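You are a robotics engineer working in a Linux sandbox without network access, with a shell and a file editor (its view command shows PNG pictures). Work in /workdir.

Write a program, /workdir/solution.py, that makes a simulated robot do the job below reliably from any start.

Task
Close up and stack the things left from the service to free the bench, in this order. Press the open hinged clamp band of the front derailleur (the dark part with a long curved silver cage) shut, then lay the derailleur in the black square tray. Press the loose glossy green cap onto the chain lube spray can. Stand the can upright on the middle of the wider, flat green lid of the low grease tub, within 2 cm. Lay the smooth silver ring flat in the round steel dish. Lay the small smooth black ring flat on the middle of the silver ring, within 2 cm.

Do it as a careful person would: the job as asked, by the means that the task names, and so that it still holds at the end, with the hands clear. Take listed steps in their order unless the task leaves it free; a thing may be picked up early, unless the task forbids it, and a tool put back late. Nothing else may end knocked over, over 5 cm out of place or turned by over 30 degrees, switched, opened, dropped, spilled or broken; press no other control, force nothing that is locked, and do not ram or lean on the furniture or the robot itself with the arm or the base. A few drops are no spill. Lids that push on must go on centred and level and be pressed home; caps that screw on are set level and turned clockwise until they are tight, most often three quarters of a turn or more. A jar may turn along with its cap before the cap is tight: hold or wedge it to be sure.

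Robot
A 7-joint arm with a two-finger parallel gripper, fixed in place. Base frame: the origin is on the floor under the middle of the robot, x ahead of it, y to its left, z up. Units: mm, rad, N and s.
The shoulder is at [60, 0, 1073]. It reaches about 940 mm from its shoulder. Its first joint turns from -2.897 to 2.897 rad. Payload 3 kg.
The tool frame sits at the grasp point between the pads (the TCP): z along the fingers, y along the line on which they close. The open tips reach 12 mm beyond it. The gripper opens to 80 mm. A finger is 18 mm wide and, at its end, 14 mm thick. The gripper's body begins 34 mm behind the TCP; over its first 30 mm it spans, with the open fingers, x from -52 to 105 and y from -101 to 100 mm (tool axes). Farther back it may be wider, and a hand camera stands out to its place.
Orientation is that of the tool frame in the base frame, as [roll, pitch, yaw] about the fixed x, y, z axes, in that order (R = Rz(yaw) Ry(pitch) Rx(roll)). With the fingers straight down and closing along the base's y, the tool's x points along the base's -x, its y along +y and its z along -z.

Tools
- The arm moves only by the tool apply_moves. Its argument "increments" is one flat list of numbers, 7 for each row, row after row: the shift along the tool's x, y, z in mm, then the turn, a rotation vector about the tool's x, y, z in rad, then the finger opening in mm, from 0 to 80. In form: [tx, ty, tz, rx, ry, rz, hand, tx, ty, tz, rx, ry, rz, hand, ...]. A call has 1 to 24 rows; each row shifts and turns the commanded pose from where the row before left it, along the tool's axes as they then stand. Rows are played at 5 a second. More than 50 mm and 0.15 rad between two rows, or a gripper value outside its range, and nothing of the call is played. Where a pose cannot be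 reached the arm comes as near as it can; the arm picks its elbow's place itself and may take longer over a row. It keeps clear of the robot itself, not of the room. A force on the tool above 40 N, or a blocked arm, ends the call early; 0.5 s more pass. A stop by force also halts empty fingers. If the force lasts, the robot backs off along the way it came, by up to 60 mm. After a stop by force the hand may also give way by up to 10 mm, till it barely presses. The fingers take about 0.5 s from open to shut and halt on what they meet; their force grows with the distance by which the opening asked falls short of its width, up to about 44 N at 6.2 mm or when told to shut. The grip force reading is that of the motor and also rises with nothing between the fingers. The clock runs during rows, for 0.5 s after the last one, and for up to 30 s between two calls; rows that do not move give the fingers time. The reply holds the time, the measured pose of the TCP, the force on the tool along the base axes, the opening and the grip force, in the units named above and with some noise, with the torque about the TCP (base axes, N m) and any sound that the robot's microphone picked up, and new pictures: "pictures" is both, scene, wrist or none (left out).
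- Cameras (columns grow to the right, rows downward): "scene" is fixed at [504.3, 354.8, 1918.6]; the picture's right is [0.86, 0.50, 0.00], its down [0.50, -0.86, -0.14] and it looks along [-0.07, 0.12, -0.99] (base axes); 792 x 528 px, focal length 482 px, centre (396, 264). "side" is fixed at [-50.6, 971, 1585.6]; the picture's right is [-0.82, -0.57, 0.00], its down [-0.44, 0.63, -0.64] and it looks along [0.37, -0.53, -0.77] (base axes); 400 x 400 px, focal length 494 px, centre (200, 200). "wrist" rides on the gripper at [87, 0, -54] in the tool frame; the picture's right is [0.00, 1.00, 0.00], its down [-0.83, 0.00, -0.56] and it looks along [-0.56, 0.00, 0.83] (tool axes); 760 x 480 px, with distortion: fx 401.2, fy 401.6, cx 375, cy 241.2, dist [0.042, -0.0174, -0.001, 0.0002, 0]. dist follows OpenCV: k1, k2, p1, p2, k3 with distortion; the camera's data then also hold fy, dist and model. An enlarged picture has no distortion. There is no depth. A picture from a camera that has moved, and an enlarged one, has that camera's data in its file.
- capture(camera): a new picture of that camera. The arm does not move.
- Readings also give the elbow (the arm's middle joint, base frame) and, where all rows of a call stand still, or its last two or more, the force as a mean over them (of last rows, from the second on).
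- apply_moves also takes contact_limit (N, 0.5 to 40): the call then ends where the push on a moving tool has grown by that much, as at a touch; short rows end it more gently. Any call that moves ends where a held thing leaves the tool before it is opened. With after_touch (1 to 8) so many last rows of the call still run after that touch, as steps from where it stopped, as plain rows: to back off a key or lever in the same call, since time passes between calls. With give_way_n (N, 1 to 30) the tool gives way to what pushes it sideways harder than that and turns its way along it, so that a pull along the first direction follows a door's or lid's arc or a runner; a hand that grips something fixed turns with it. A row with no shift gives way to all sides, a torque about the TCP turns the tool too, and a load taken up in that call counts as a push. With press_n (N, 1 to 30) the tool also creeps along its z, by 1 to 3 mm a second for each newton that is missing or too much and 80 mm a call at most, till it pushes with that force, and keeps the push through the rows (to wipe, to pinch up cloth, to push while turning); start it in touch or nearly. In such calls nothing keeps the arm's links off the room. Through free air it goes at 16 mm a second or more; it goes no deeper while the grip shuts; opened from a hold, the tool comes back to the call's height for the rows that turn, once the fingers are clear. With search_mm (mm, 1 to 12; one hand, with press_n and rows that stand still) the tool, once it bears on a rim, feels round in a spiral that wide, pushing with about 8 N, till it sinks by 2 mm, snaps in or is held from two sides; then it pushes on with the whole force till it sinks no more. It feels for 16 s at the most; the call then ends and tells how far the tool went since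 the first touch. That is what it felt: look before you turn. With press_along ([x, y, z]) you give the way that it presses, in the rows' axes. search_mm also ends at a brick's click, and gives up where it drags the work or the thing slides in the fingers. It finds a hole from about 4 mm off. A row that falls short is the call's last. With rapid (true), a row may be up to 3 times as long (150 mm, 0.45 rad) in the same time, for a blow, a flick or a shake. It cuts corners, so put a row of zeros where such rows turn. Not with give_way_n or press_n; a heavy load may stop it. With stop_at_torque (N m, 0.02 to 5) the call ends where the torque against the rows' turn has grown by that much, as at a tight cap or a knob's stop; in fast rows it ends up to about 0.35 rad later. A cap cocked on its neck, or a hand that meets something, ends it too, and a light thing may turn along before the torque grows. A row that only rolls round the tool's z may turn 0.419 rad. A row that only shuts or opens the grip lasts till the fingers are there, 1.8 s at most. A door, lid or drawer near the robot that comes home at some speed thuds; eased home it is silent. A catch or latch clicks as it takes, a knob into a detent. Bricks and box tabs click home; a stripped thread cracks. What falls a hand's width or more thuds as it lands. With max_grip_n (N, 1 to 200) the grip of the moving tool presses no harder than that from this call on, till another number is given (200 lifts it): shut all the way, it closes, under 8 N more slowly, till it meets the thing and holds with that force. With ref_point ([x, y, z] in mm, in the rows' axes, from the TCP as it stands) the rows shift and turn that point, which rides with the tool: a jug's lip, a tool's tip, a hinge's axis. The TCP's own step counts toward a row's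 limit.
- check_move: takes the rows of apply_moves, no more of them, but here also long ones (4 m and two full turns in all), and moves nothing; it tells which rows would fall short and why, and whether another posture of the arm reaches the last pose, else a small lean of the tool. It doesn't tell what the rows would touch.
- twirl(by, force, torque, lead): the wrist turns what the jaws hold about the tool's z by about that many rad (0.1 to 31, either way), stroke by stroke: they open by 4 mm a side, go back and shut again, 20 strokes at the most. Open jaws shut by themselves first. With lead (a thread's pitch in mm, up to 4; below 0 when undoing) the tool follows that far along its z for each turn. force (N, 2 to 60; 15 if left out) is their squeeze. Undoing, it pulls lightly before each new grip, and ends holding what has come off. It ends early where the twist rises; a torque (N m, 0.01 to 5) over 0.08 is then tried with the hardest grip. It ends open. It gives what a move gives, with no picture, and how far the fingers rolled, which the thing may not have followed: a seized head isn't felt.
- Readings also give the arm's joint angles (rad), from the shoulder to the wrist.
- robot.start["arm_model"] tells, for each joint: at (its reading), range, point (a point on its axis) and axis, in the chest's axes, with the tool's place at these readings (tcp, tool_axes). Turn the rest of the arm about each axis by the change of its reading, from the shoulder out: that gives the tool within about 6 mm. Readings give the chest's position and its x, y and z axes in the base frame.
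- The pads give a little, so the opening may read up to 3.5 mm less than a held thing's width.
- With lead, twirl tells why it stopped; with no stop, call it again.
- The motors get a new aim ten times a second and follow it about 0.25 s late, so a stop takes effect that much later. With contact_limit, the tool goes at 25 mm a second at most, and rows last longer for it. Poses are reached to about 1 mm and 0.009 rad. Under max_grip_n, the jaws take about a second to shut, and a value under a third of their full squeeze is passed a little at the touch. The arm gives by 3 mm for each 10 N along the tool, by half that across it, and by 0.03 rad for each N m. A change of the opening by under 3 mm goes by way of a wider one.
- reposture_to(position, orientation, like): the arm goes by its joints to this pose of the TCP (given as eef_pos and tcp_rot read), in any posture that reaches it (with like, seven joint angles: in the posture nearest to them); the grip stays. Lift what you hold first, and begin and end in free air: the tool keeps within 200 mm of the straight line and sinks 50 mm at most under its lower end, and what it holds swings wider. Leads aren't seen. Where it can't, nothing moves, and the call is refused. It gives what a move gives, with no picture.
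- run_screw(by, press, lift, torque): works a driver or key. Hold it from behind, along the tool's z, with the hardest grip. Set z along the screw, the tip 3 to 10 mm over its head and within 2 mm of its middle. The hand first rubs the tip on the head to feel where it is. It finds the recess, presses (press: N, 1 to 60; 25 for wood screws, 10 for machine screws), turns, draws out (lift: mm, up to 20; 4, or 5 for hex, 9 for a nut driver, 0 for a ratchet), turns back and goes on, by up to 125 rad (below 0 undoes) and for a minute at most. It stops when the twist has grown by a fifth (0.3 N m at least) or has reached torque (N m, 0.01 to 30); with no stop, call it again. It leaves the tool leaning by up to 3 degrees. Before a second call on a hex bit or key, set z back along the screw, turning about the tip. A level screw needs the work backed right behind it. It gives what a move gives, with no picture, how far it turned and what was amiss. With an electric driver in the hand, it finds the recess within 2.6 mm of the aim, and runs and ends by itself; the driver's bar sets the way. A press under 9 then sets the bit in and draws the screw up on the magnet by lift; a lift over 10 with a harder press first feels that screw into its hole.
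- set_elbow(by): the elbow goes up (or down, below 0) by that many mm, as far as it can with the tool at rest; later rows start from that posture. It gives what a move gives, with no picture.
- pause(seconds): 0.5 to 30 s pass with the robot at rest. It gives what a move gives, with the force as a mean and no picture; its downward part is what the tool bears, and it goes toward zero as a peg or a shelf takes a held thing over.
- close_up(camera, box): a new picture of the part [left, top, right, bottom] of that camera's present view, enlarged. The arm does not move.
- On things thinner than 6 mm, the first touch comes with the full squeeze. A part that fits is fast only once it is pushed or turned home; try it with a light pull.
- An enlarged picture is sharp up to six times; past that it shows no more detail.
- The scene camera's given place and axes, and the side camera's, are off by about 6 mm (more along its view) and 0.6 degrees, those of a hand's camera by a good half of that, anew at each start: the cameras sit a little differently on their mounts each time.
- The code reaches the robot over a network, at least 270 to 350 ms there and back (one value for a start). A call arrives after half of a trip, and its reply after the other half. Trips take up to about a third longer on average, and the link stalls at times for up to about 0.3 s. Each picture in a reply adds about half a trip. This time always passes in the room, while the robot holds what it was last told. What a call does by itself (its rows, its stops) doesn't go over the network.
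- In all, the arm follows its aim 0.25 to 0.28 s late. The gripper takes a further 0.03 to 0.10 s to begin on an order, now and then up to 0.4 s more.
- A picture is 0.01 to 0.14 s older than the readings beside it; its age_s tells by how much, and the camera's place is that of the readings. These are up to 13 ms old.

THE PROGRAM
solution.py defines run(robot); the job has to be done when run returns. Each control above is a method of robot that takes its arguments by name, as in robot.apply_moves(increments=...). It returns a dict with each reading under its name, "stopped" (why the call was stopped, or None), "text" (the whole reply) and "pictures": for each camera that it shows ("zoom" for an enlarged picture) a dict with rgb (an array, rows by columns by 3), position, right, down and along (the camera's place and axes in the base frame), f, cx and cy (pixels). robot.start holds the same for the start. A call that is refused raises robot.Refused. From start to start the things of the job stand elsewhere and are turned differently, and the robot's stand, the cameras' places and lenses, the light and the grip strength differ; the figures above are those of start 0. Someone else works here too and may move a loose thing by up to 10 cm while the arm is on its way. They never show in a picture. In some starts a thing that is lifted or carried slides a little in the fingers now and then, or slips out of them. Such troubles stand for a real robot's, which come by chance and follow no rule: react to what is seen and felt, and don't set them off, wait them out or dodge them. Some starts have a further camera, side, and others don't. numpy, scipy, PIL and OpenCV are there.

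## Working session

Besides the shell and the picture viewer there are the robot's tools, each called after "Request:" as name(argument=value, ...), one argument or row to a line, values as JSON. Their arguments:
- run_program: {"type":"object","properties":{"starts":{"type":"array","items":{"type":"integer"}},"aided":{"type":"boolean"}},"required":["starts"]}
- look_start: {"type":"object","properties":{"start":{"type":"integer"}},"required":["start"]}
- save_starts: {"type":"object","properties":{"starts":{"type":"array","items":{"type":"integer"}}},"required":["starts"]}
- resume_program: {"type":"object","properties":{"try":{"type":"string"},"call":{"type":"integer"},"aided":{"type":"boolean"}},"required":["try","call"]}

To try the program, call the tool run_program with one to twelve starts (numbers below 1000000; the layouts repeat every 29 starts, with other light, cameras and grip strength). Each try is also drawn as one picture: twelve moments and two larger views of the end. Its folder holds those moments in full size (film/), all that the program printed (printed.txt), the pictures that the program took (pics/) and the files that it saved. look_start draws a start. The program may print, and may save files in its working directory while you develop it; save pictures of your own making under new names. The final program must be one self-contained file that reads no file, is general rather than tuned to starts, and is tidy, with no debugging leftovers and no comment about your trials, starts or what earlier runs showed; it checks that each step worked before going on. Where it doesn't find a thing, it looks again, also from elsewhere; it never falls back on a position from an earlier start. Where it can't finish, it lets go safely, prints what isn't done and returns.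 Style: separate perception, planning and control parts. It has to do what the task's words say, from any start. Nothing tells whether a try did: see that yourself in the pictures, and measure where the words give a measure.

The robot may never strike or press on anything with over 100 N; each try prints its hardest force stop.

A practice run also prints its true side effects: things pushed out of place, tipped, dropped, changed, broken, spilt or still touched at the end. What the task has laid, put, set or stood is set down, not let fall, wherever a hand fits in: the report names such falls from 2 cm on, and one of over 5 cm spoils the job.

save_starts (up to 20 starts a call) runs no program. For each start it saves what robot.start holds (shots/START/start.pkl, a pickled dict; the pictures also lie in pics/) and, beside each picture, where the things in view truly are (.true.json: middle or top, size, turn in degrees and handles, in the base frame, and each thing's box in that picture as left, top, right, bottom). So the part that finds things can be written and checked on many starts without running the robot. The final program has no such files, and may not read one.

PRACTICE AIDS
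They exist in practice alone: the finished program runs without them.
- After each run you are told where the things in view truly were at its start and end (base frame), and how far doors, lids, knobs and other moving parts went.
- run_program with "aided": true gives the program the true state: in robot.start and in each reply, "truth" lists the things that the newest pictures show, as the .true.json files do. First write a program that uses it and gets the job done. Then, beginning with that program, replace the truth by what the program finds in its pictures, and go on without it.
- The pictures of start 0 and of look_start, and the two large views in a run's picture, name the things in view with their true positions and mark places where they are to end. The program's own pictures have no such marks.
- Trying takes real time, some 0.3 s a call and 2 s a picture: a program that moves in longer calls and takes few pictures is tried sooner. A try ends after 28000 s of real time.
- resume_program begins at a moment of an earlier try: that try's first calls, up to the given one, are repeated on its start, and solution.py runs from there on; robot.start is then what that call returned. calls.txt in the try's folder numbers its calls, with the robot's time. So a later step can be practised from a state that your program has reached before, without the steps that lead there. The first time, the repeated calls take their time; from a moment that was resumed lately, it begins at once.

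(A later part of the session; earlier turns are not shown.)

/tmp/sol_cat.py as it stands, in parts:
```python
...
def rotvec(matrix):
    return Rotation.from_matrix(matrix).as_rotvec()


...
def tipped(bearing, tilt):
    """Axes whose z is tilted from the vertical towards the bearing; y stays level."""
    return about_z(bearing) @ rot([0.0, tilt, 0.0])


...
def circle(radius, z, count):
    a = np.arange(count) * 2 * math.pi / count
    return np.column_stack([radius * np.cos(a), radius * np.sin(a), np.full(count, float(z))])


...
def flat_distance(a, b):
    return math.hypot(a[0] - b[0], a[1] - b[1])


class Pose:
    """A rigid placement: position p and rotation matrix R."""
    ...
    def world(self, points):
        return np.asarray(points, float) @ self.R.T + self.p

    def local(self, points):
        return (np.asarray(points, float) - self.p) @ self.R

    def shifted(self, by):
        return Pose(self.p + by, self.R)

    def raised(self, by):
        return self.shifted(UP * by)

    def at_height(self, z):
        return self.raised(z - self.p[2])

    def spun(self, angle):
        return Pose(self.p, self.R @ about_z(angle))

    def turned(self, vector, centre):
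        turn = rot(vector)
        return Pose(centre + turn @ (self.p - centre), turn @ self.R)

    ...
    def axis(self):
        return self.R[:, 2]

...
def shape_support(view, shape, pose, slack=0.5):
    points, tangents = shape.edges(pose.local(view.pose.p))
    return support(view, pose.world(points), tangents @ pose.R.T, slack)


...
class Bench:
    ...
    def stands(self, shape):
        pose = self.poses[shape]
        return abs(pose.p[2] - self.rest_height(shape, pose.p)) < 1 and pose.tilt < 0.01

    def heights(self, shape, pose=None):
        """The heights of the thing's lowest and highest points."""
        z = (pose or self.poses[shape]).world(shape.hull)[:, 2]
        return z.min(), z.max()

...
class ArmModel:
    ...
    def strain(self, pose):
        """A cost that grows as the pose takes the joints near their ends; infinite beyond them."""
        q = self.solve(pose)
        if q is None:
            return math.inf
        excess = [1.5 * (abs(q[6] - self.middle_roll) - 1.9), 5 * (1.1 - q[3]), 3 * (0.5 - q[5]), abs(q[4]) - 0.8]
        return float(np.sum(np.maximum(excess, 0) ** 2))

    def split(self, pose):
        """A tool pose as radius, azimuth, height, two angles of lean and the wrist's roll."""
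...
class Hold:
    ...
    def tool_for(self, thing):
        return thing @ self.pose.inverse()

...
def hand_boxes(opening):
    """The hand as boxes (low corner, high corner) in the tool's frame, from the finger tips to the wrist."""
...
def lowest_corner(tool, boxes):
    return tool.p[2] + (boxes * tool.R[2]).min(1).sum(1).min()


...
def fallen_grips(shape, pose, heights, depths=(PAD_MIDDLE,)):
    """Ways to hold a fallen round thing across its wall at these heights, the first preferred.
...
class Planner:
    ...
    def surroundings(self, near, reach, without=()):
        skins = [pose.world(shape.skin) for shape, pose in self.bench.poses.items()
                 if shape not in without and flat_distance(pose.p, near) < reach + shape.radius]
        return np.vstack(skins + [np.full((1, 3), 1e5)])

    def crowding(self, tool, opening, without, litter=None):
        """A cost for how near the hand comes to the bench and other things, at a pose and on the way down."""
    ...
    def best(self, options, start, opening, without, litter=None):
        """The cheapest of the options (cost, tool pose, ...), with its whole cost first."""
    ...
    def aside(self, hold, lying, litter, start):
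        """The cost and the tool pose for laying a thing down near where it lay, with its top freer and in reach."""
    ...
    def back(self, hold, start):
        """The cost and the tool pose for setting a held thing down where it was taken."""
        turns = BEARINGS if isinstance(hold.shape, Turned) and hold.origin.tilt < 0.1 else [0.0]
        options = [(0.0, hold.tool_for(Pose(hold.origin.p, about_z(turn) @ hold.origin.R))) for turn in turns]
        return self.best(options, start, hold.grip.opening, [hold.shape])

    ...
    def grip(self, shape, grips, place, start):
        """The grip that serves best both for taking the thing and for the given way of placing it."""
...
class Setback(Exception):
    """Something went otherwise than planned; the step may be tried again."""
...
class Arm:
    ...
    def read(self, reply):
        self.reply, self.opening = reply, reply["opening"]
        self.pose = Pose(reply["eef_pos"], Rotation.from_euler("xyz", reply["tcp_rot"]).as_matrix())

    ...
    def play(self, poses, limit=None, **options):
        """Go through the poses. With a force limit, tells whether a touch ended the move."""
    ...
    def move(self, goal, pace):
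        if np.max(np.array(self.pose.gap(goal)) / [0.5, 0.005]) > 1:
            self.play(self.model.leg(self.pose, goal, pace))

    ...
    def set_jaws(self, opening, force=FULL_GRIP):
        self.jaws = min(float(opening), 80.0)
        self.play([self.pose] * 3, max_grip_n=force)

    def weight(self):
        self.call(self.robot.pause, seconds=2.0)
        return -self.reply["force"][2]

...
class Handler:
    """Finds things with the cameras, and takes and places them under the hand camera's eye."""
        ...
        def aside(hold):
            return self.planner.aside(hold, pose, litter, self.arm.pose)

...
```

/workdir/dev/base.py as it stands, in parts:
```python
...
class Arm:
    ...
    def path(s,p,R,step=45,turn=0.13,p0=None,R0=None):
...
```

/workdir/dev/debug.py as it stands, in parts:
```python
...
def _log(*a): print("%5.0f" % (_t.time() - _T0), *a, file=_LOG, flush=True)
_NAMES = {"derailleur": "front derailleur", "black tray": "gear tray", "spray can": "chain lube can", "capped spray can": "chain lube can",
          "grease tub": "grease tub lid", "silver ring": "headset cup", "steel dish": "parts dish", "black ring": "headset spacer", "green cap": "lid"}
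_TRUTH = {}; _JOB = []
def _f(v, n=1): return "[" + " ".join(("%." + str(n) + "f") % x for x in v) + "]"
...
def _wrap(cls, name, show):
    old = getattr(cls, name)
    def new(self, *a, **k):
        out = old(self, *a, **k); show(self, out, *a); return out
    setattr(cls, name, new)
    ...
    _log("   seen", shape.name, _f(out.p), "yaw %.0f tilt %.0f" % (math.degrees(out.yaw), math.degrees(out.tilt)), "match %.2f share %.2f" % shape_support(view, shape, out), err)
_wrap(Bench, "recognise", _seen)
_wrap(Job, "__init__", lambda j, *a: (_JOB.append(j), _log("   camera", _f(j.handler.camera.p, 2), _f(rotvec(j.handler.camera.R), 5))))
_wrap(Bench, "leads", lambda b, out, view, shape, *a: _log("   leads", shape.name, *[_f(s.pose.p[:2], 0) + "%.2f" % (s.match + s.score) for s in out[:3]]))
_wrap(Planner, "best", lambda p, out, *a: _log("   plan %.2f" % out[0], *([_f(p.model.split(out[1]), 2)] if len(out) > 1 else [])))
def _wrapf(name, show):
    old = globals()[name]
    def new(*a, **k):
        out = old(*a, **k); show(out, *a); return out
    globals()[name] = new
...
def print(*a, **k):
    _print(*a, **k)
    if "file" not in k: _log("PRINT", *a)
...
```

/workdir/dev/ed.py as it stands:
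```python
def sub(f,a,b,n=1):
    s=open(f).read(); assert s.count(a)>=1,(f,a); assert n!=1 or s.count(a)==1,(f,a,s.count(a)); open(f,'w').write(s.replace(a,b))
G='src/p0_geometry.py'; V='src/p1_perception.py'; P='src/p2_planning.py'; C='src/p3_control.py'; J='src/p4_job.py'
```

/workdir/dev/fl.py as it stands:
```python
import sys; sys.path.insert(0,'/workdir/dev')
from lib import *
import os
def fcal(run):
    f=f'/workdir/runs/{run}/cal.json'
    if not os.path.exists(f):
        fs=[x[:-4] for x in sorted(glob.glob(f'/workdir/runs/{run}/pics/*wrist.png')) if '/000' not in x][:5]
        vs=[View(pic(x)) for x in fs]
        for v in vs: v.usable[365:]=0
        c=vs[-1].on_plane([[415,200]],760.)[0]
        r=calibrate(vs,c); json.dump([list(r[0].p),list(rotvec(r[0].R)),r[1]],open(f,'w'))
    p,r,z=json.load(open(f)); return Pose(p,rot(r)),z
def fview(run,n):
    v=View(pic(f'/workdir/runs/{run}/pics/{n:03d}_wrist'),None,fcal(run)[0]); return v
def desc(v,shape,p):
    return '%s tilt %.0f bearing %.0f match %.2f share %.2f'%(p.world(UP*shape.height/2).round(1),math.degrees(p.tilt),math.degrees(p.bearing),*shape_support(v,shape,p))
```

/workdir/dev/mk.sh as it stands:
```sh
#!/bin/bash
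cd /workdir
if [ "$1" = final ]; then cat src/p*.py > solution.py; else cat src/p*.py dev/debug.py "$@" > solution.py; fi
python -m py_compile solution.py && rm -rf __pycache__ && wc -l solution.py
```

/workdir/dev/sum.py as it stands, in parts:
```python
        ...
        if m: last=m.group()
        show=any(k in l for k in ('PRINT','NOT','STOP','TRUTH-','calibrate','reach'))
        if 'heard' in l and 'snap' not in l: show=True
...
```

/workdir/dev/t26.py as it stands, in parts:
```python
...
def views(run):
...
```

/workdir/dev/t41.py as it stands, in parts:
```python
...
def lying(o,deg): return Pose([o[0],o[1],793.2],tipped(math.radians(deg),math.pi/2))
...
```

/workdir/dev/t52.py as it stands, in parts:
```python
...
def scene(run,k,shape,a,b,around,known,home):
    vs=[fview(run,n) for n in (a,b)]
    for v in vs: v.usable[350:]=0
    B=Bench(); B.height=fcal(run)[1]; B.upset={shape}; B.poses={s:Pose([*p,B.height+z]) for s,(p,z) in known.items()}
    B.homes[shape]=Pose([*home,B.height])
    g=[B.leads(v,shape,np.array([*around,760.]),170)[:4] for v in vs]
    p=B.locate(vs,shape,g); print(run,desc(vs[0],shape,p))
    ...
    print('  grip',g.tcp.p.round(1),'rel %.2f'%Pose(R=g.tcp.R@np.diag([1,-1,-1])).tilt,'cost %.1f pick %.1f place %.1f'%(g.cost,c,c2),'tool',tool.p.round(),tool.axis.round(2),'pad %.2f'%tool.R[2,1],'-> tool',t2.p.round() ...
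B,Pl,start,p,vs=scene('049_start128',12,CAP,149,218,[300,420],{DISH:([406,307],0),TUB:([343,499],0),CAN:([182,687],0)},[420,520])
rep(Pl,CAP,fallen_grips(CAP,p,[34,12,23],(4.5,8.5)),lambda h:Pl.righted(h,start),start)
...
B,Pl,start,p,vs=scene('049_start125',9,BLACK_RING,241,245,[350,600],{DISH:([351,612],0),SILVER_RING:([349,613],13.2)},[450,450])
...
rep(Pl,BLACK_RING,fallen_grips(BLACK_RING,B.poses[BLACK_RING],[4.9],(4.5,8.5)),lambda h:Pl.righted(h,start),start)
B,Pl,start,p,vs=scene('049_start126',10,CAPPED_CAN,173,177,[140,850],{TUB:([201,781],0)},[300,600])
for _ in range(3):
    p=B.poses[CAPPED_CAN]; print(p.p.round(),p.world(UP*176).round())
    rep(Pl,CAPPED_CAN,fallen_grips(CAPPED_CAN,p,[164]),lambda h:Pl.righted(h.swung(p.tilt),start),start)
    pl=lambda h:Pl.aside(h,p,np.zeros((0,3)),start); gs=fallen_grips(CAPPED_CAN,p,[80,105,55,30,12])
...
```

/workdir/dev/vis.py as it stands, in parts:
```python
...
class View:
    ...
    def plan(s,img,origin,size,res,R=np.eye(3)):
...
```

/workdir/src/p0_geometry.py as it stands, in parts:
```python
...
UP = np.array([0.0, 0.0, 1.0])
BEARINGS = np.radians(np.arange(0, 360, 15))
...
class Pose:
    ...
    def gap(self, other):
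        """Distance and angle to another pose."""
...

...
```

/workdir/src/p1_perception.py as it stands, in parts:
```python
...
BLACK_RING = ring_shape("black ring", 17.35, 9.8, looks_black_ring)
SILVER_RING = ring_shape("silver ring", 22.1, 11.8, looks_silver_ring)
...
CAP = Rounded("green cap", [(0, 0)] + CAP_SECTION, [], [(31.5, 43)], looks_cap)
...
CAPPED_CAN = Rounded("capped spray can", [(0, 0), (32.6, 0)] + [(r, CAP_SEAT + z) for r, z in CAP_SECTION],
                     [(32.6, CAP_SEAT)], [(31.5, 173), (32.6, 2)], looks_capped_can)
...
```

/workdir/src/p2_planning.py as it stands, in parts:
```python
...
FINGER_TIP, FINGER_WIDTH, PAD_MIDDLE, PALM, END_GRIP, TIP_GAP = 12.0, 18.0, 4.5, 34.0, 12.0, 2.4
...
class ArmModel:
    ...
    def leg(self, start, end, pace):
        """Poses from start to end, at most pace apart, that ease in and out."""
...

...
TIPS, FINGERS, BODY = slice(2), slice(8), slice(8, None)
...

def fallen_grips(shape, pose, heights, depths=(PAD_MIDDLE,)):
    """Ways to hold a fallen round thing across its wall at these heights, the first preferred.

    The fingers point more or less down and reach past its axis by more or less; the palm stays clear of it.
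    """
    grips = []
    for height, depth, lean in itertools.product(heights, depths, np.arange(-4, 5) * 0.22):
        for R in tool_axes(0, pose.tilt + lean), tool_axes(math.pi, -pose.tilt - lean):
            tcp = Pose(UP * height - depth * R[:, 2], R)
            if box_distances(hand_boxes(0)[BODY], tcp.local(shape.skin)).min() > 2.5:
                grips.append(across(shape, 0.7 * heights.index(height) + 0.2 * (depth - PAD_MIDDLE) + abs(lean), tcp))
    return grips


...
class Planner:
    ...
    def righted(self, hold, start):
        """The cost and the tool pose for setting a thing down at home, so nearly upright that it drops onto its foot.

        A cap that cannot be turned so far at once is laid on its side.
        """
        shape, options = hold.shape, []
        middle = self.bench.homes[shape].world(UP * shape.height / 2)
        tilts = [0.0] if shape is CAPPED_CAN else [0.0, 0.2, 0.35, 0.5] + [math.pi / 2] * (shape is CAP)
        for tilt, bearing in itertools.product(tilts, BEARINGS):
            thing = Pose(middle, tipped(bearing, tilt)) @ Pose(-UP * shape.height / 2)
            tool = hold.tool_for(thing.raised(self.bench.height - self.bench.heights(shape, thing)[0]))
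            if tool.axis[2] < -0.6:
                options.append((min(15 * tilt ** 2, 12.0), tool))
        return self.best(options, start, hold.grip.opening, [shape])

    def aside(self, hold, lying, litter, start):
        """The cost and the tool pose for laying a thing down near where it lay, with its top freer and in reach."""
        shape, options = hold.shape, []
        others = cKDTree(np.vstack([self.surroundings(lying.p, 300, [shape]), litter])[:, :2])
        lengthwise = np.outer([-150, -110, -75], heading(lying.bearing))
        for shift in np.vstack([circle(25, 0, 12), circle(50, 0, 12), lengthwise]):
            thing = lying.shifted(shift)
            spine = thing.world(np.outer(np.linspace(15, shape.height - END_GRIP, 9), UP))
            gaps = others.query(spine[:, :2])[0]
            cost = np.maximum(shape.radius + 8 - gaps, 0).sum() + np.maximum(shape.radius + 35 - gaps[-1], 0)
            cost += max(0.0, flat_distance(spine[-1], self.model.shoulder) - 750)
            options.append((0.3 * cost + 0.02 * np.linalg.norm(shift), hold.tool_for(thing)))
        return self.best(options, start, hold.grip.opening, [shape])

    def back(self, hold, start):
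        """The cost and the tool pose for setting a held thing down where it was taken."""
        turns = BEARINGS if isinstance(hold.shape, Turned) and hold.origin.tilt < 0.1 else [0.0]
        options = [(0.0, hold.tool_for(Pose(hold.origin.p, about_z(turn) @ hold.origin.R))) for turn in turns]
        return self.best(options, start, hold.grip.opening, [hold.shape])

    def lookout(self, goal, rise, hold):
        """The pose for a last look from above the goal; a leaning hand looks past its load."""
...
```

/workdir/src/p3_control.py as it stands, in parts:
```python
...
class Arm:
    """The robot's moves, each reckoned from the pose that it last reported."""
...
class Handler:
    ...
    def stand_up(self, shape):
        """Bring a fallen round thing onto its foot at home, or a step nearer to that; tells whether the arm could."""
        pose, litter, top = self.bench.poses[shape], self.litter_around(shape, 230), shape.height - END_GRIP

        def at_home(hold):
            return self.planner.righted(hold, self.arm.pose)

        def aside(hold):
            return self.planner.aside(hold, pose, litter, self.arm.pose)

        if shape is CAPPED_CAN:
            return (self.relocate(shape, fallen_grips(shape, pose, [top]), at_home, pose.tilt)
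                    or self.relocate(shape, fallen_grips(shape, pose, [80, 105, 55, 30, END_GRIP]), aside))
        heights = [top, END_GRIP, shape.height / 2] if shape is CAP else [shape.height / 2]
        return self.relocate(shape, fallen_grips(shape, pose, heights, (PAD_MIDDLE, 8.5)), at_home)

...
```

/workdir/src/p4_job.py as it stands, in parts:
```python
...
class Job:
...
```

```bash
cd /workdir && cat > /tmp/e3.py <<'EOF'
import sys; sys.path.insert(0,'dev')
from ed import *
sub(P,'''        tilts = [0.0] if shape is CAPPED_CAN else [0.0, 0.2, 0.35, 0.5] + [math.pi / 2] * (shape is CAP)
        for tilt, bearing in itertools.product(tilts, BEARINGS):
            thing = Pose(middle, tipped(bearing, tilt)) @ Pose(-UP * shape.height / 2)
            tool = hold.tool_for(thing.raised(self.bench.height - self.bench.heights(shape, thing)[0]))
            if tool.axis[2] < -0.6:
                options.append((min(15 * tilt ** 2, 12.0), tool))
''','''        rests = [0.0, math.pi / 2] if shape is CAP else [0.0]
        shorts = [0.0] if shape is CAPPED_CAN else [0.0, 0.2, 0.35, 0.5]
        for rest, short, bearing in itertools.product(rests, shorts, BEARINGS):
            thing = Pose(middle, tipped(bearing, rest + short)) @ Pose(-UP * shape.height / 2)
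            tool = hold.tool_for(thing.raised(self.bench.height - self.bench.heights(shape, thing)[0]))
            if tool.axis[2] < -0.6:
                options.append((7 * rest + 15 * short ** 2 + 6 * (1 + tool.axis[2]), tool))
''')
EOF
python /tmp/e3.py; cd dev; cat >> t52.py <<'EOF'
M=Pl.model; print(M.limits.round(2))
for g in fallen_grips(CAPPED_CAN,p,[30,12],(4.5,8.5)):
    for sp in np.radians(np.arange(-37.5,38,7.5)):
        t=p.spun(sp)@g.tcp
        s=M.strain(t)
        if s<1e9: print(g.tcp.p.round(1),'cost %.2f spin %.2f'%(g.cost,sp),t.p.round(),t.axis.round(2),'strain %.1f'%s,'hi %.1f'%M.strain(t.at_height(1025)),'crowd %.1f'%Pl.crowding(t,80,[CAPPED_CAN]),'low %.1f body %.1f'%(lowest_corner(t,hand_boxes(80)[FINGERS])-760,lowest_corner(t,hand_boxes(80)[BODY])-760))
EOF
python t52.py
```

```text
049_start128 [333.2 390.5 796.5] tilt 136 bearing -49 match 0.96 share 1.00
  grip [-4.2  0.  10.4] rel 1.93 cost 1.1 pick 1.4 place 11.4 tool [329. 395. 808.] [-0.28  0.32 -0.9 ] pad -0.00 -> tool [433. 520. 796.] [-0.35  0.   -0.94] thing tilt 1.57 74 20.0s
  grip [-4.1  0.  35.9] rel 1.13 cost 0.4 pick 2.2 place 4.3 tool [427. 531. 796.] [-0.23 -0.36 -0.9 ] pad 0.00 -> tool [419. 520. 806.] [-0.68 -0.18 -0.71] thing tilt 0.35 68 11.1s
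  grip [-3.5  0.   9.1] rel 2.26 cost 1.6 pick 0.7 place 12.4 tool [423. 520. 797.] [-0.77  0.04 -0.64] pad 0.00 -> tool [433. 520. 800.] [-0.47  0.   -0.88] thing tilt 1.77 68 25.9s
049_start125 [351.1 588.3 787.5] tilt 31 bearing -92 match 0.90 share 1.00
  grip [ 0.   0.  15.6] rel 0.15 cost 0.6 pick 3.7 place 1.0 tool [351. 583. 797.] [ 0.01  0.38 -0.93] pad 0.00 -> tool [349. 613. 800.] [ 0.15  0.   -0.99] thing tilt 0.00 4 1.0s
  grip [-2.7  0.  13. ] rel 0.32 cost 1.0 pick 3.8 place 0.7 tool [351. 586. 796.] [ 0.01  0.22 -0.98] pad 0.00 -> tool [449. 451. 776.] [ 0.1  -0.06 -0.99] thing tilt 0.20 36 6.6s
  grip [-7.7  0.   8.5] rel 1.13 cost 1.2 pick 12.8 place 5.3 tool [452. 503. 785.] [-0.23 -0.36 -0.9 ] pad 0.00 -> tool [447. 454. 778.] [ 0.29 -0.51 -0.81] thing tilt 0.50 36 2.8s
049_start126 [ 36.2 904.5 795.8] tilt 91 bearing 154 match 0.92 share 1.00
[115. 866. 797.] [-43. 943. 794.]
  none of 10 0.3s
  none of 18 0.5s
[[-2.86  2.86]
 [-1.73  1.73]
 [-2.86  2.86]
 [ 0.1   3.04]
 [-2.86  2.86]
 [-0.58  3.12]
 [-3.65  2.08]]
[-4.5  0.  29.9] cost 0.00 spin -0.65 [ 87. 877. 800.] [ 0.26  0.55 -0.79] strain 2.0 hi 0.3 crowd inf low -1.5 body 5.2
[-4.5  0.  29.9] cost 0.00 spin -0.52 [ 88. 877. 801.] [ 0.22  0.45 -0.87] strain 6.2 hi 2.9 crowd inf low 4.0 body 19.2
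[-8.5  0.  29.8] cost 0.80 spin -0.65 [ 86. 874. 804.] [ 0.26  0.55 -0.79] strain 1.5 hi 0.2 crowd inf low 1.7 body 8.4
[-8.5  0.  29.8] cost 0.80 spin -0.52 [ 87. 875. 804.] [ 0.22  0.45 -0.87] strain 4.3 hi 2.4 crowd 7.3 low 7.4 body 22.6
[-8.3  0.  28. ] cost 1.02 spin -0.52 [ 88. 875. 804.] [ 0.01  0.53 -0.85] strain 2.8 hi 1.7 crowd 0.6 low 5.7 body 15.7
[-8.3  0.  28. ] cost 1.02 spin -0.39 [ 89. 876. 805.] [-0.04  0.43 -0.9 ] strain 7.5 hi 5.5 crowd 0.0 low 11.8 body 29.6
[-8.3  0.  28. ] cost 1.02 spin -0.65 [ 88. 874. 803.] [ 0.06  0.63 -0.78] strain 1.1 hi 0.0 crowd inf low 0.1 body 2.2
[-8.3  0.  28. ] cost 1.02 spin -0.52 [ 88. 875. 804.] [ 0.01  0.53 -0.85] strain 1.3 hi 0.3 crowd inf low 5.7 body 15.7
[-8.3  0.  28. ] cost 1.02 spin -0.39 [ 89. 876. 805.] [-0.04  0.43 -0.9 ] strain 6.3 hi 4.2 crowd inf low 11.8 body 29.6
[-4.5  0.  11.9] cost 0.70 spin -0.65 [104. 869. 801.] [ 0.26  0.55 -0.79] strain 0.9 hi 0.0 crowd inf low -1.1 body 5.6
[-4.5  0.  11.9] cost 0.70 spin -0.52 [104. 869. 801.] [ 0.22  0.45 -0.87] strain 2.5 hi 1.1 crowd inf low 4.3 body 19.5
[-4.4  0.  10.9] cost 0.92 spin -0.65 [104. 868. 801.] [ 0.06  0.63 -0.78] strain 2.8 hi 1.5 crowd inf low -2.7 body -0.6
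[-4.4  0.  10.9] cost 0.92 spin -0.52 [105. 869. 801.] [ 0.01  0.53 -0.85] strain 2.1 hi 1.4 crowd 1.6 low 2.6 body 12.7
[-4.4  0.  10.9] cost 0.92 spin -0.39 [105. 869. 801.] [-0.04  0.43 -0.9 ] strain 4.5 hi 3.6 crowd 0.4 low 8.5 body 26.3
[-4.4  0.  10.9] cost 0.92 spin -0.65 [104. 868. 801.] [ 0.06  0.63 -0.78] strain 1.1 hi 0.0 crowd inf low -2.7 body -0.6
[-4.4  0.  10.9] cost 0.92 spin -0.52 [105. 869. 801.] [ 0.01  0.53 -0.85] strain 0.9 hi 0.1 crowd inf low 2.6 body 12.7
[-4.4  0.  10.9] cost 0.92 spin -0.39 [105. 869. 801.] [-0.04  0.43 -0.9 ] strain 3.4 hi 2.4 crowd inf low 8.5 body 26.3
[-4.  0. 10.] cost 1.14 spin -0.65 [105. 868. 800.] [-0.15  0.68 -0.72] strain 1.1 hi 0.3 crowd inf low -4.0 body -8.2
[-4.  0. 10.] cost 1.14 spin -0.52 [106. 869. 801.] [-0.19  0.59 -0.78] strain 0.9 hi 0.4 crowd inf low 1.2 body 4.4
[-4.  0. 10.] cost 1.14 spin -0.39 [106. 869. 801.] [-0.24  0.49 -0.84] strain 2.5 hi 1.3 crowd 2.2 low 7.0 body 17.5
[-4.  0. 10.] cost 1.14 spin -0.65 [105. 868. 800.] [-0.15  0.68 -0.72] strain 1.1 hi 0.1 crowd inf low -4.0 body -8.2
[-4.  0. 10.] cost 1.14 spin -0.52 [106. 869. 801.] [-0.19  0.59 -0.78] strain 0.8 hi 0.0 crowd inf low 1.2 body 3.6
[-4.  0. 10.] cost 1.14 spin -0.39 [106. 869. 801.] [-0.24  0.49 -0.84] strain 2.2 hi 0.8 crowd inf low 7.0 body 8.7
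[-3.5  0.   9.2] cost 1.36 spin -0.65 [106. 868. 800.] [-0.35  0.69 -0.63] strain 1.1 hi 0.0 crowd inf low -4.9 body -16.6
[-3.5  0.   9.2] cost 1.36 spin -0.52 [106. 869. 800.] [-0.38  0.62 -0.69] strain 1.4 hi 0.0 crowd inf low 0.2 body -4.8
[-3.5  0.   9.2] cost 1.36 spin -0.39 [107. 869. 801.] [-0.42  0.54 -0.73] strain 2.9 hi 0.7 crowd inf low 6.0 body 7.7
[-3.5  0.   9.2] cost 1.36 spin -0.65 [106. 868. 800.] [-0.35  0.69 -0.63] strain 1.1 hi 0.0 crowd inf low -4.9 body -20.2
[-3.5  0.   9.2] cost 1.36 spin -0.52 [106. 869. 800.] [-0.38  0.62 -0.69] strain 1.4 hi 0.0 crowd inf low 0.2 body -17.4
[-3.5  0.   9.2] cost 1.36 spin -0.39 [107. 869. 801.] [-0.42  0.54 -0.73] strain 2.9 hi 0.6 crowd inf low 6.0 body -13.7
[-2.8  0.   8.5] cost 1.58 spin -0.65 [107. 868. 800.] [-0.53  0.68 -0.51] strain 2.1 hi 0.2 crowd inf low -5.3 body -25.4
[-2.8  0.   8.5] cost 1.58 spin -0.52 [107. 869. 800.] [-0.56  0.62 -0.55] strain 2.9 hi 0.2 crowd inf low -0.3 body -14.4
[-2.8  0.   8.5] cost 1.58 spin -0.39 [107. 869. 800.] [-0.59  0.55 -0.59] strain 5.9 hi 0.8 crowd inf low 5.4 body -2.6
[-2.8  0.   8.5] cost 1.58 spin -0.65 [107. 868. 800.] [-0.53  0.68 -0.51] strain 2.0 hi 0.2 crowd inf low -5.3 body -38.2
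[-2.8  0.   8.5] cost 1.58 spin -0.52 [107. 869. 800.] [-0.56  0.62 -0.55] strain 2.9 hi 0.2 crowd inf low -0.3 body -37.0
[-2.8  0.   8.5] cost 1.58 spin -0.39 [107. 869. 800.] [-0.59  0.55 -0.59] strain 5.9 hi 0.8 crowd inf low 5.4 body -34.6
[-8.3  0.  13.7] cost 1.72 spin -0.65 [101. 868. 804.] [ 0.45  0.44 -0.77] strain 3.7 hi 1.2 crowd inf low 0.4 body 2.2
[-8.5  0.  11.8] cost 1.50 spin -0.65 [102. 867. 804.] [ 0.26  0.55 -0.79] strain 0.7 hi 0.0 crowd inf low 2.0 body 8.7
[-8.5  0.  11.8] cost 1.50 spin -0.52 [103. 867. 805.] [ 0.22  0.45 -0.87] strain 1.9 hi 0.9 crowd 10.3 low 7.8 body 23.0
[-8.3  0.  10. ] cost 1.72 spin -0.65 [104. 866. 804.] [ 0.06  0.63 -0.78] strain 2.8 hi 1.5 crowd inf low 0.4 body 2.5
[-8.3  0.  10. ] cost 1.72 spin -0.52 [105. 867. 804.] [ 0.01  0.53 -0.85] strain 1.9 hi 1.4 crowd 0.6 low 6.0 body 16.0
[-8.3  0.  10. ] cost 1.72 spin -0.39 [105. 868. 805.] [-0.04  0.43 -0.9 ] strain 3.8 hi 3.2 crowd 0.3 low 12.1 body 29.9
[-8.3  0.  10. ] cost 1.72 spin -0.65 [104. 866. 804.] [ 0.06  0.63 -0.78] strain 1.0 hi 0.0 crowd inf low 0.4 body 2.5
[-8.3  0.  10. ] cost 1.72 spin -0.52 [105. 867. 804.] [ 0.01  0.53 -0.85] strain 0.6 hi 0.0 crowd inf low 6.0 body 16.0
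[-8.3  0.  10. ] cost 1.72 spin -0.39 [105. 868. 805.] [-0.04  0.43 -0.9 ] strain 2.6 hi 2.0 crowd inf low 12.1 body 29.9
[-7.6  0.   8.2] cost 1.94 spin -0.65 [106. 866. 803.] [-0.15  0.68 -0.72] strain 1.0 hi 0.3 crowd inf low -1.1 body -5.3
[-7.6  0.   8.2] cost 1.94 spin -0.52 [106. 866. 804.] [-0.19  0.59 -0.78] strain 0.7 hi 0.4 crowd 8.9 low 4.4 body 7.5
[-7.6  0.   8.2] cost 1.94 spin -0.39 [107. 867. 804.] [-0.24  0.49 -0.84] strain 2.0 hi 1.2 crowd 2.2 low 10.4 body 20.8
[-7.6  0.   8.2] cost 1.94 spin -0.65 [106. 866. 803.] [-0.15  0.68 -0.72] strain 1.0 hi 0.1 crowd inf low -1.1 body -5.3
[-7.6  0.   8.2] cost 1.94 spin -0.52 [106. 866. 804.] [-0.19  0.59 -0.78] strain 0.6 hi 0.0 crowd inf low 4.4 body 6.7
[-7.6  0.   8.2] cost 1.94 spin -0.39 [107. 867. 804.] [-0.24  0.49 -0.84] strain 1.7 hi 0.6 crowd inf low 10.4 body 12.1
[-6.6  0.   6.7] cost 2.16 spin -0.65 [108. 865. 803.] [-0.35  0.69 -0.63] strain 0.9 hi 0.0 crowd inf low -2.3 body -14.1
[-6.6  0.   6.7] cost 2.16 spin -0.52 [108. 866. 803.] [-0.38  0.62 -0.69] strain 1.1 hi 0.0 crowd inf low 3.0 body -2.1
[-6.6  0.   6.7] cost 2.16 spin -0.39 [108. 867. 803.] [-0.42  0.54 -0.73] strain 2.3 hi 0.5 crowd inf low 8.9 body 10.6
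[-6.6  0.   6.7] cost 2.16 spin -0.65 [108. 865. 803.] [-0.35  0.69 -0.63] strain 0.9 hi 0.0 crowd inf low -2.3 body -17.7
[-6.6  0.   6.7] cost 2.16 spin -0.52 [108. 866. 803.] [-0.38  0.62 -0.69] strain 1.1 hi 0.0 crowd inf low 3.0 body -14.7
[-6.6  0.   6.7] cost 2.16 spin -0.39 [108. 867. 803.] [-0.42  0.54 -0.73] strain 2.3 hi 0.4 crowd inf low 8.9 body -10.8
[-5.3  0.   5.3] cost 2.38 spin -0.65 [109. 866. 802.] [-0.53  0.68 -0.51] strain 1.7 hi 0.2 crowd inf low -3.3 body -23.3
[-5.3  0.   5.3] cost 2.38 spin -0.52 [109. 866. 802.] [-0.56  0.62 -0.55] strain 2.4 hi 0.2 crowd inf low 1.9 body -12.2
[-5.3  0.   5.3] cost 2.38 spin -0.39 [110. 867. 802.] [-0.59  0.55 -0.59] strain 4.5 hi 0.7 crowd inf low 7.8 body -0.2
[-5.3  0.   5.3] cost 2.38 spin -0.65 [109. 866. 802.] [-0.53  0.68 -0.51] strain 1.7 hi 0.2 crowd inf low -3.3 body -36.1
[-5.3  0.   5.3] cost 2.38 spin -0.52 [109. 866. 802.] [-0.56  0.62 -0.55] strain 2.4 hi 0.2 crowd inf low 1.9 body -34.8
[-5.3  0.   5.3] cost 2.38 spin -0.39 [110. 867. 802.] [-0.59  0.55 -0.59] strain 4.5 hi 0.7 crowd inf low 7.8 body -32.2
```

```bash
cd /workdir && cat > /tmp/e4.py <<'EOF'
import sys; sys.path.insert(0,'dev')
from ed import *
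a=open(P).read()
i=a.index('    def aside('); j=a.index('    def back(')
a=a[:i]+'''    def aside(self, hold, lying, litter, start):
        """The cost and the tool pose for laying a thing down near where it lay, with its top freer and in reach.

        It is either shifted a little, or swung about its top and drawn along by its foot.
        """
        shape, options = hold.shape, []
        others = cKDTree(np.vstack([self.surroundings(lying.p, 400, [shape]), litter])[:, :2])
        flat = Pose(lying.p, tipped(lying.bearing, math.pi / 2)).at_height(self.bench.height + shape.radius)
        places = [flat.shifted(shift) for shift in np.vstack([circle(25, 0, 12), circle(50, 0, 12)])]
        places += [flat.turned(UP * turn, flat.world(UP * shape.height)) @ Pose(-UP * draw)
                   for turn in np.linspace(-1.5, 1.5, 9) for draw in (50, 100, 150)]
        for place in places:
            spine = place.world(np.outer(np.linspace(15, shape.height - END_GRIP, 9), UP))
            gaps = others.query(spine[:, :2])[0]
            cost = (np.maximum(shape.radius + 8 - gaps, 0).sum() + max(0.0, shape.radius + 35 - gaps[-1])
                    + max(0.0, flat_distance(spine[-1], self.model.shoulder) - 750) + 0.07 * place.gap(flat)[0])
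            options += [(0.3 * cost + 4 * abs(spin), hold.tool_for(place.spun(spin)))
                        for spin in np.linspace(-0.5, 0.5, 5)]
        return self.best(options, start, hold.grip.opening, [shape])

'''+a[j:]
open(P,'w').write(a)
EOF
python /tmp/e4.py; cd dev; python - <<'EOF'
s=open('t52.py').read()
s=s[:s.index('M=Pl.model; print')]
open('t52.py','w').write(s)
s=s[:s.index("B,Pl,start,p,vs=scene('049_start128'")]+s[s.index("B,Pl,start,p,vs=scene('049_start126'"):]
open('t53.py','w').write(s)
EOF
python t53.py
cat > x_slip.py <<'EOF'

# ---- development: let the load go in mid carry, a number of times for each listed thing
import random, traceback
_WHICH = {SILVER_RING: 3, BLACK_RING: 4}; _STEPS = [4, 5]; _LATE = 0.4; _SEED = 0
TRIES_A_STEP, TRIES_IN_ALL = 12, 40
_move = Arm.move
def _move2(arm, goal, pace):
    h = _JOB[0].handler
    if not h.hold or not _WHICH.get(h.hold.shape) or flat_distance(arm.pose.p, goal.p) < 40: return _move(arm, goal, pace)
    if {"relocate", "recover"} & {f.name for f in traceback.extract_stack()}: return _move(arm, goal, pace)
    _WHICH[h.hold.shape] -= 1; rnd = random.Random(int(h.robot.start["eef_pos"][0] * 10) + 7 * sum(_WHICH.values()) + _SEED)
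    way = arm.model.leg(arm.pose, goal, pace); n = max(1, len(way) - 2); k = rnd.randrange(int(_LATE * n), n); way = way[:k + 3]
    if len(way) > 24: arm.play(way[:-12]); k -= len(way) - 12; way = way[-12:]
    rows = [[*a.local(b.p), *rotvec(a.R.T @ b.R), 0 if i < k else 80] for i, (a, b) in enumerate(zip([arm.pose] + way, way))]
    arm.read(h.robot.apply_moves(increments=np.ravel(rows).tolist())); arm.move(arm.pose.raised(60), 20) if h.hold.shape is not CAPPED_CAN and False else None
    arm.weight(); arm.set_jaws(0)
    raise Setback("deliberate slip at height %.0f" % (arm.pose.p[2] - h.bench.height))
Arm.move = _move2
_init = Job.__init__
def _init2(job, robot):
    _init(job, robot); job.steps = [job.steps[k] for k in _STEPS]
Job.__init__ = _init2
EOF
sed -i 's/; arm.move(arm.pose.raised(60), 20) if h.hold.shape is not CAPPED_CAN and False else None//' x_slip.py
python - <<'EOF'
from ed import *
import os; os.chdir('/workdir')
sub('dev/debug.py','''_wrap(Bench, "recognise", _seen)''','''_wrap(Bench, "recognise", _seen)
def _located(bench, out, views, shape, *a):
    t = _TRUTH.get(_NAMES[shape.name]); true = t and "true %s tilt %s" % (t["centre"], t.get("tilt"))
    if out is None: return _log("   NOT located", shape.name, true)
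    _log("   LOCATED", shape.name, _f(out.world(UP * {"derailleur": 18.4, "capped spray can": 81}.get(shape.name, shape.height / 2))), "tilt %.0f" % math.degrees(out.tilt), "stands" * bench.stands(shape),
         "match", _f([shape_support(v, shape, out)[0] for v in views], 2), "base %.0f" % np.linalg.norm(views[0].pose.p - views[1].pose.p), true)
_wrap(Bench, "locate", _located)
_wrap(Planner, "grip", lambda p, out, shape, grips, *a: _log("   grip", shape.name, len(grips), out and (_f(out.tcp.p), "rel %.2f" % (math.pi - out.tcp.tilt), "w %.0f" % out.width)))''')
sub('dev/debug.py','''_wrap(Planner, "best", lambda p, out, *a: _log("   plan %.2f" % out[0], *([_f(p.model.split(out[1]), 2)] if len(out) > 1 else [])))''','''_wrap(Handler, "travel", lambda *a: None)
_chosen = Handler.chosen
def _chosen2(plan, what):
    _log("   plan %.2f" % plan[0], what, *([_f(_JOB[0].planner.model.split(plan[1]), 2)] if len(plan) > 1 else [])); return _chosen(plan, what)
Handler.chosen = staticmethod(_chosen2)''')
sub('dev/sum.py',"('PRINT','NOT','STOP','TRUTH-','calibrate','reach')","('PRINT','NOT','STOP','TRUTH-','calibrate','reach','LOCATED')")
EOF
cd /workdir; dev/mk.sh dev/x_slip.py
```

```text
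049_start126 [ 36.2 904.5 795.8] tilt 91 bearing 154 match 0.92 share 1.00
[115. 866. 797.] [-43. 943. 794.]
  none of 10 0.4s
  none of 18 0.8s
2026 solution.py
```

```bash
cd /workdir && python - <<'EOF'
import sys; sys.path.insert(0,'dev')
from ed import *
sub(P,'depths=(PAD_MIDDLE,)):','depths=(PAD_MIDDLE, 8.0)):')
sub(C,'fallen_grips(shape, pose, [top]), at_home','fallen_grips(shape, pose, [top], [PAD_MIDDLE]), at_home')
sub(C,'fallen_grips(shape, pose, heights, (PAD_MIDDLE, 8.5))','fallen_grips(shape, pose, heights)')
sub('dev/t53.py','p,[164])','p,[164],[4.5])')
EOF
cd dev; python t53.py; cd ..; dev/mk.sh dev/x_slip.py
```

```text
049_start126 [ 36.2 904.5 795.8] tilt 91 bearing 154 match 0.92 share 1.00
[115. 866. 797.] [-43. 943. 794.]
  none of 10 0.3s
  grip [-7.8  0.  10.1] rel 1.81 cost 3.7 pick 8.5 place 18.5 tool [105. 867. 804.] [ 0.01  0.53 -0.85] pad 0.50 -> tool [-45. 627. 800.] [ 0.    0.24 -0.97] thing tilt 1.57 41 1.8s
[-45. 617. 792.] [-44. 793. 792.]
  grip [ -4.5   0.  164. ] rel 1.57 cost 0.0 pick 5.4 place 0.0 tool [-43. 781. 796.] [-0.26  0.   -0.97] pad 0.26 -> tool [300. 600. 928.] [-0.  0. -1.] thing tilt 1.57 10 0.3s
  grip [-4.5  0.  80. ] rel 1.57 cost 0.0 pick 0.3 place 1.4 tool [-44. 697. 797.] [ 0.  0. -1.] pad -0.00 -> tool [-19. 653. 797.] [ 0. -0. -1.] thing tilt 1.57 39 0.5s
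[-20. 573. 792.] [-19. 749. 792.]
  grip [ -4.5   0.  164. ] rel 1.57 cost 0.0 pick 0.3 place 0.0 tool [-19. 737. 797.] [ 0. -0. -1.] pad -0.00 -> tool [300. 600. 928.] [-0.  0. -1.] thing tilt 1.57 10 0.1s
  grip [-4.5  0.  80. ] rel 1.57 cost 0.0 pick 0.3 place 0.9 tool [-19. 653. 797.] [ 0. -0. -1.] pad -0.00 -> tool [  6. 653. 797.] [ 0. -0. -1.] thing tilt 1.57 39 0.3s
2026 solution.py
```

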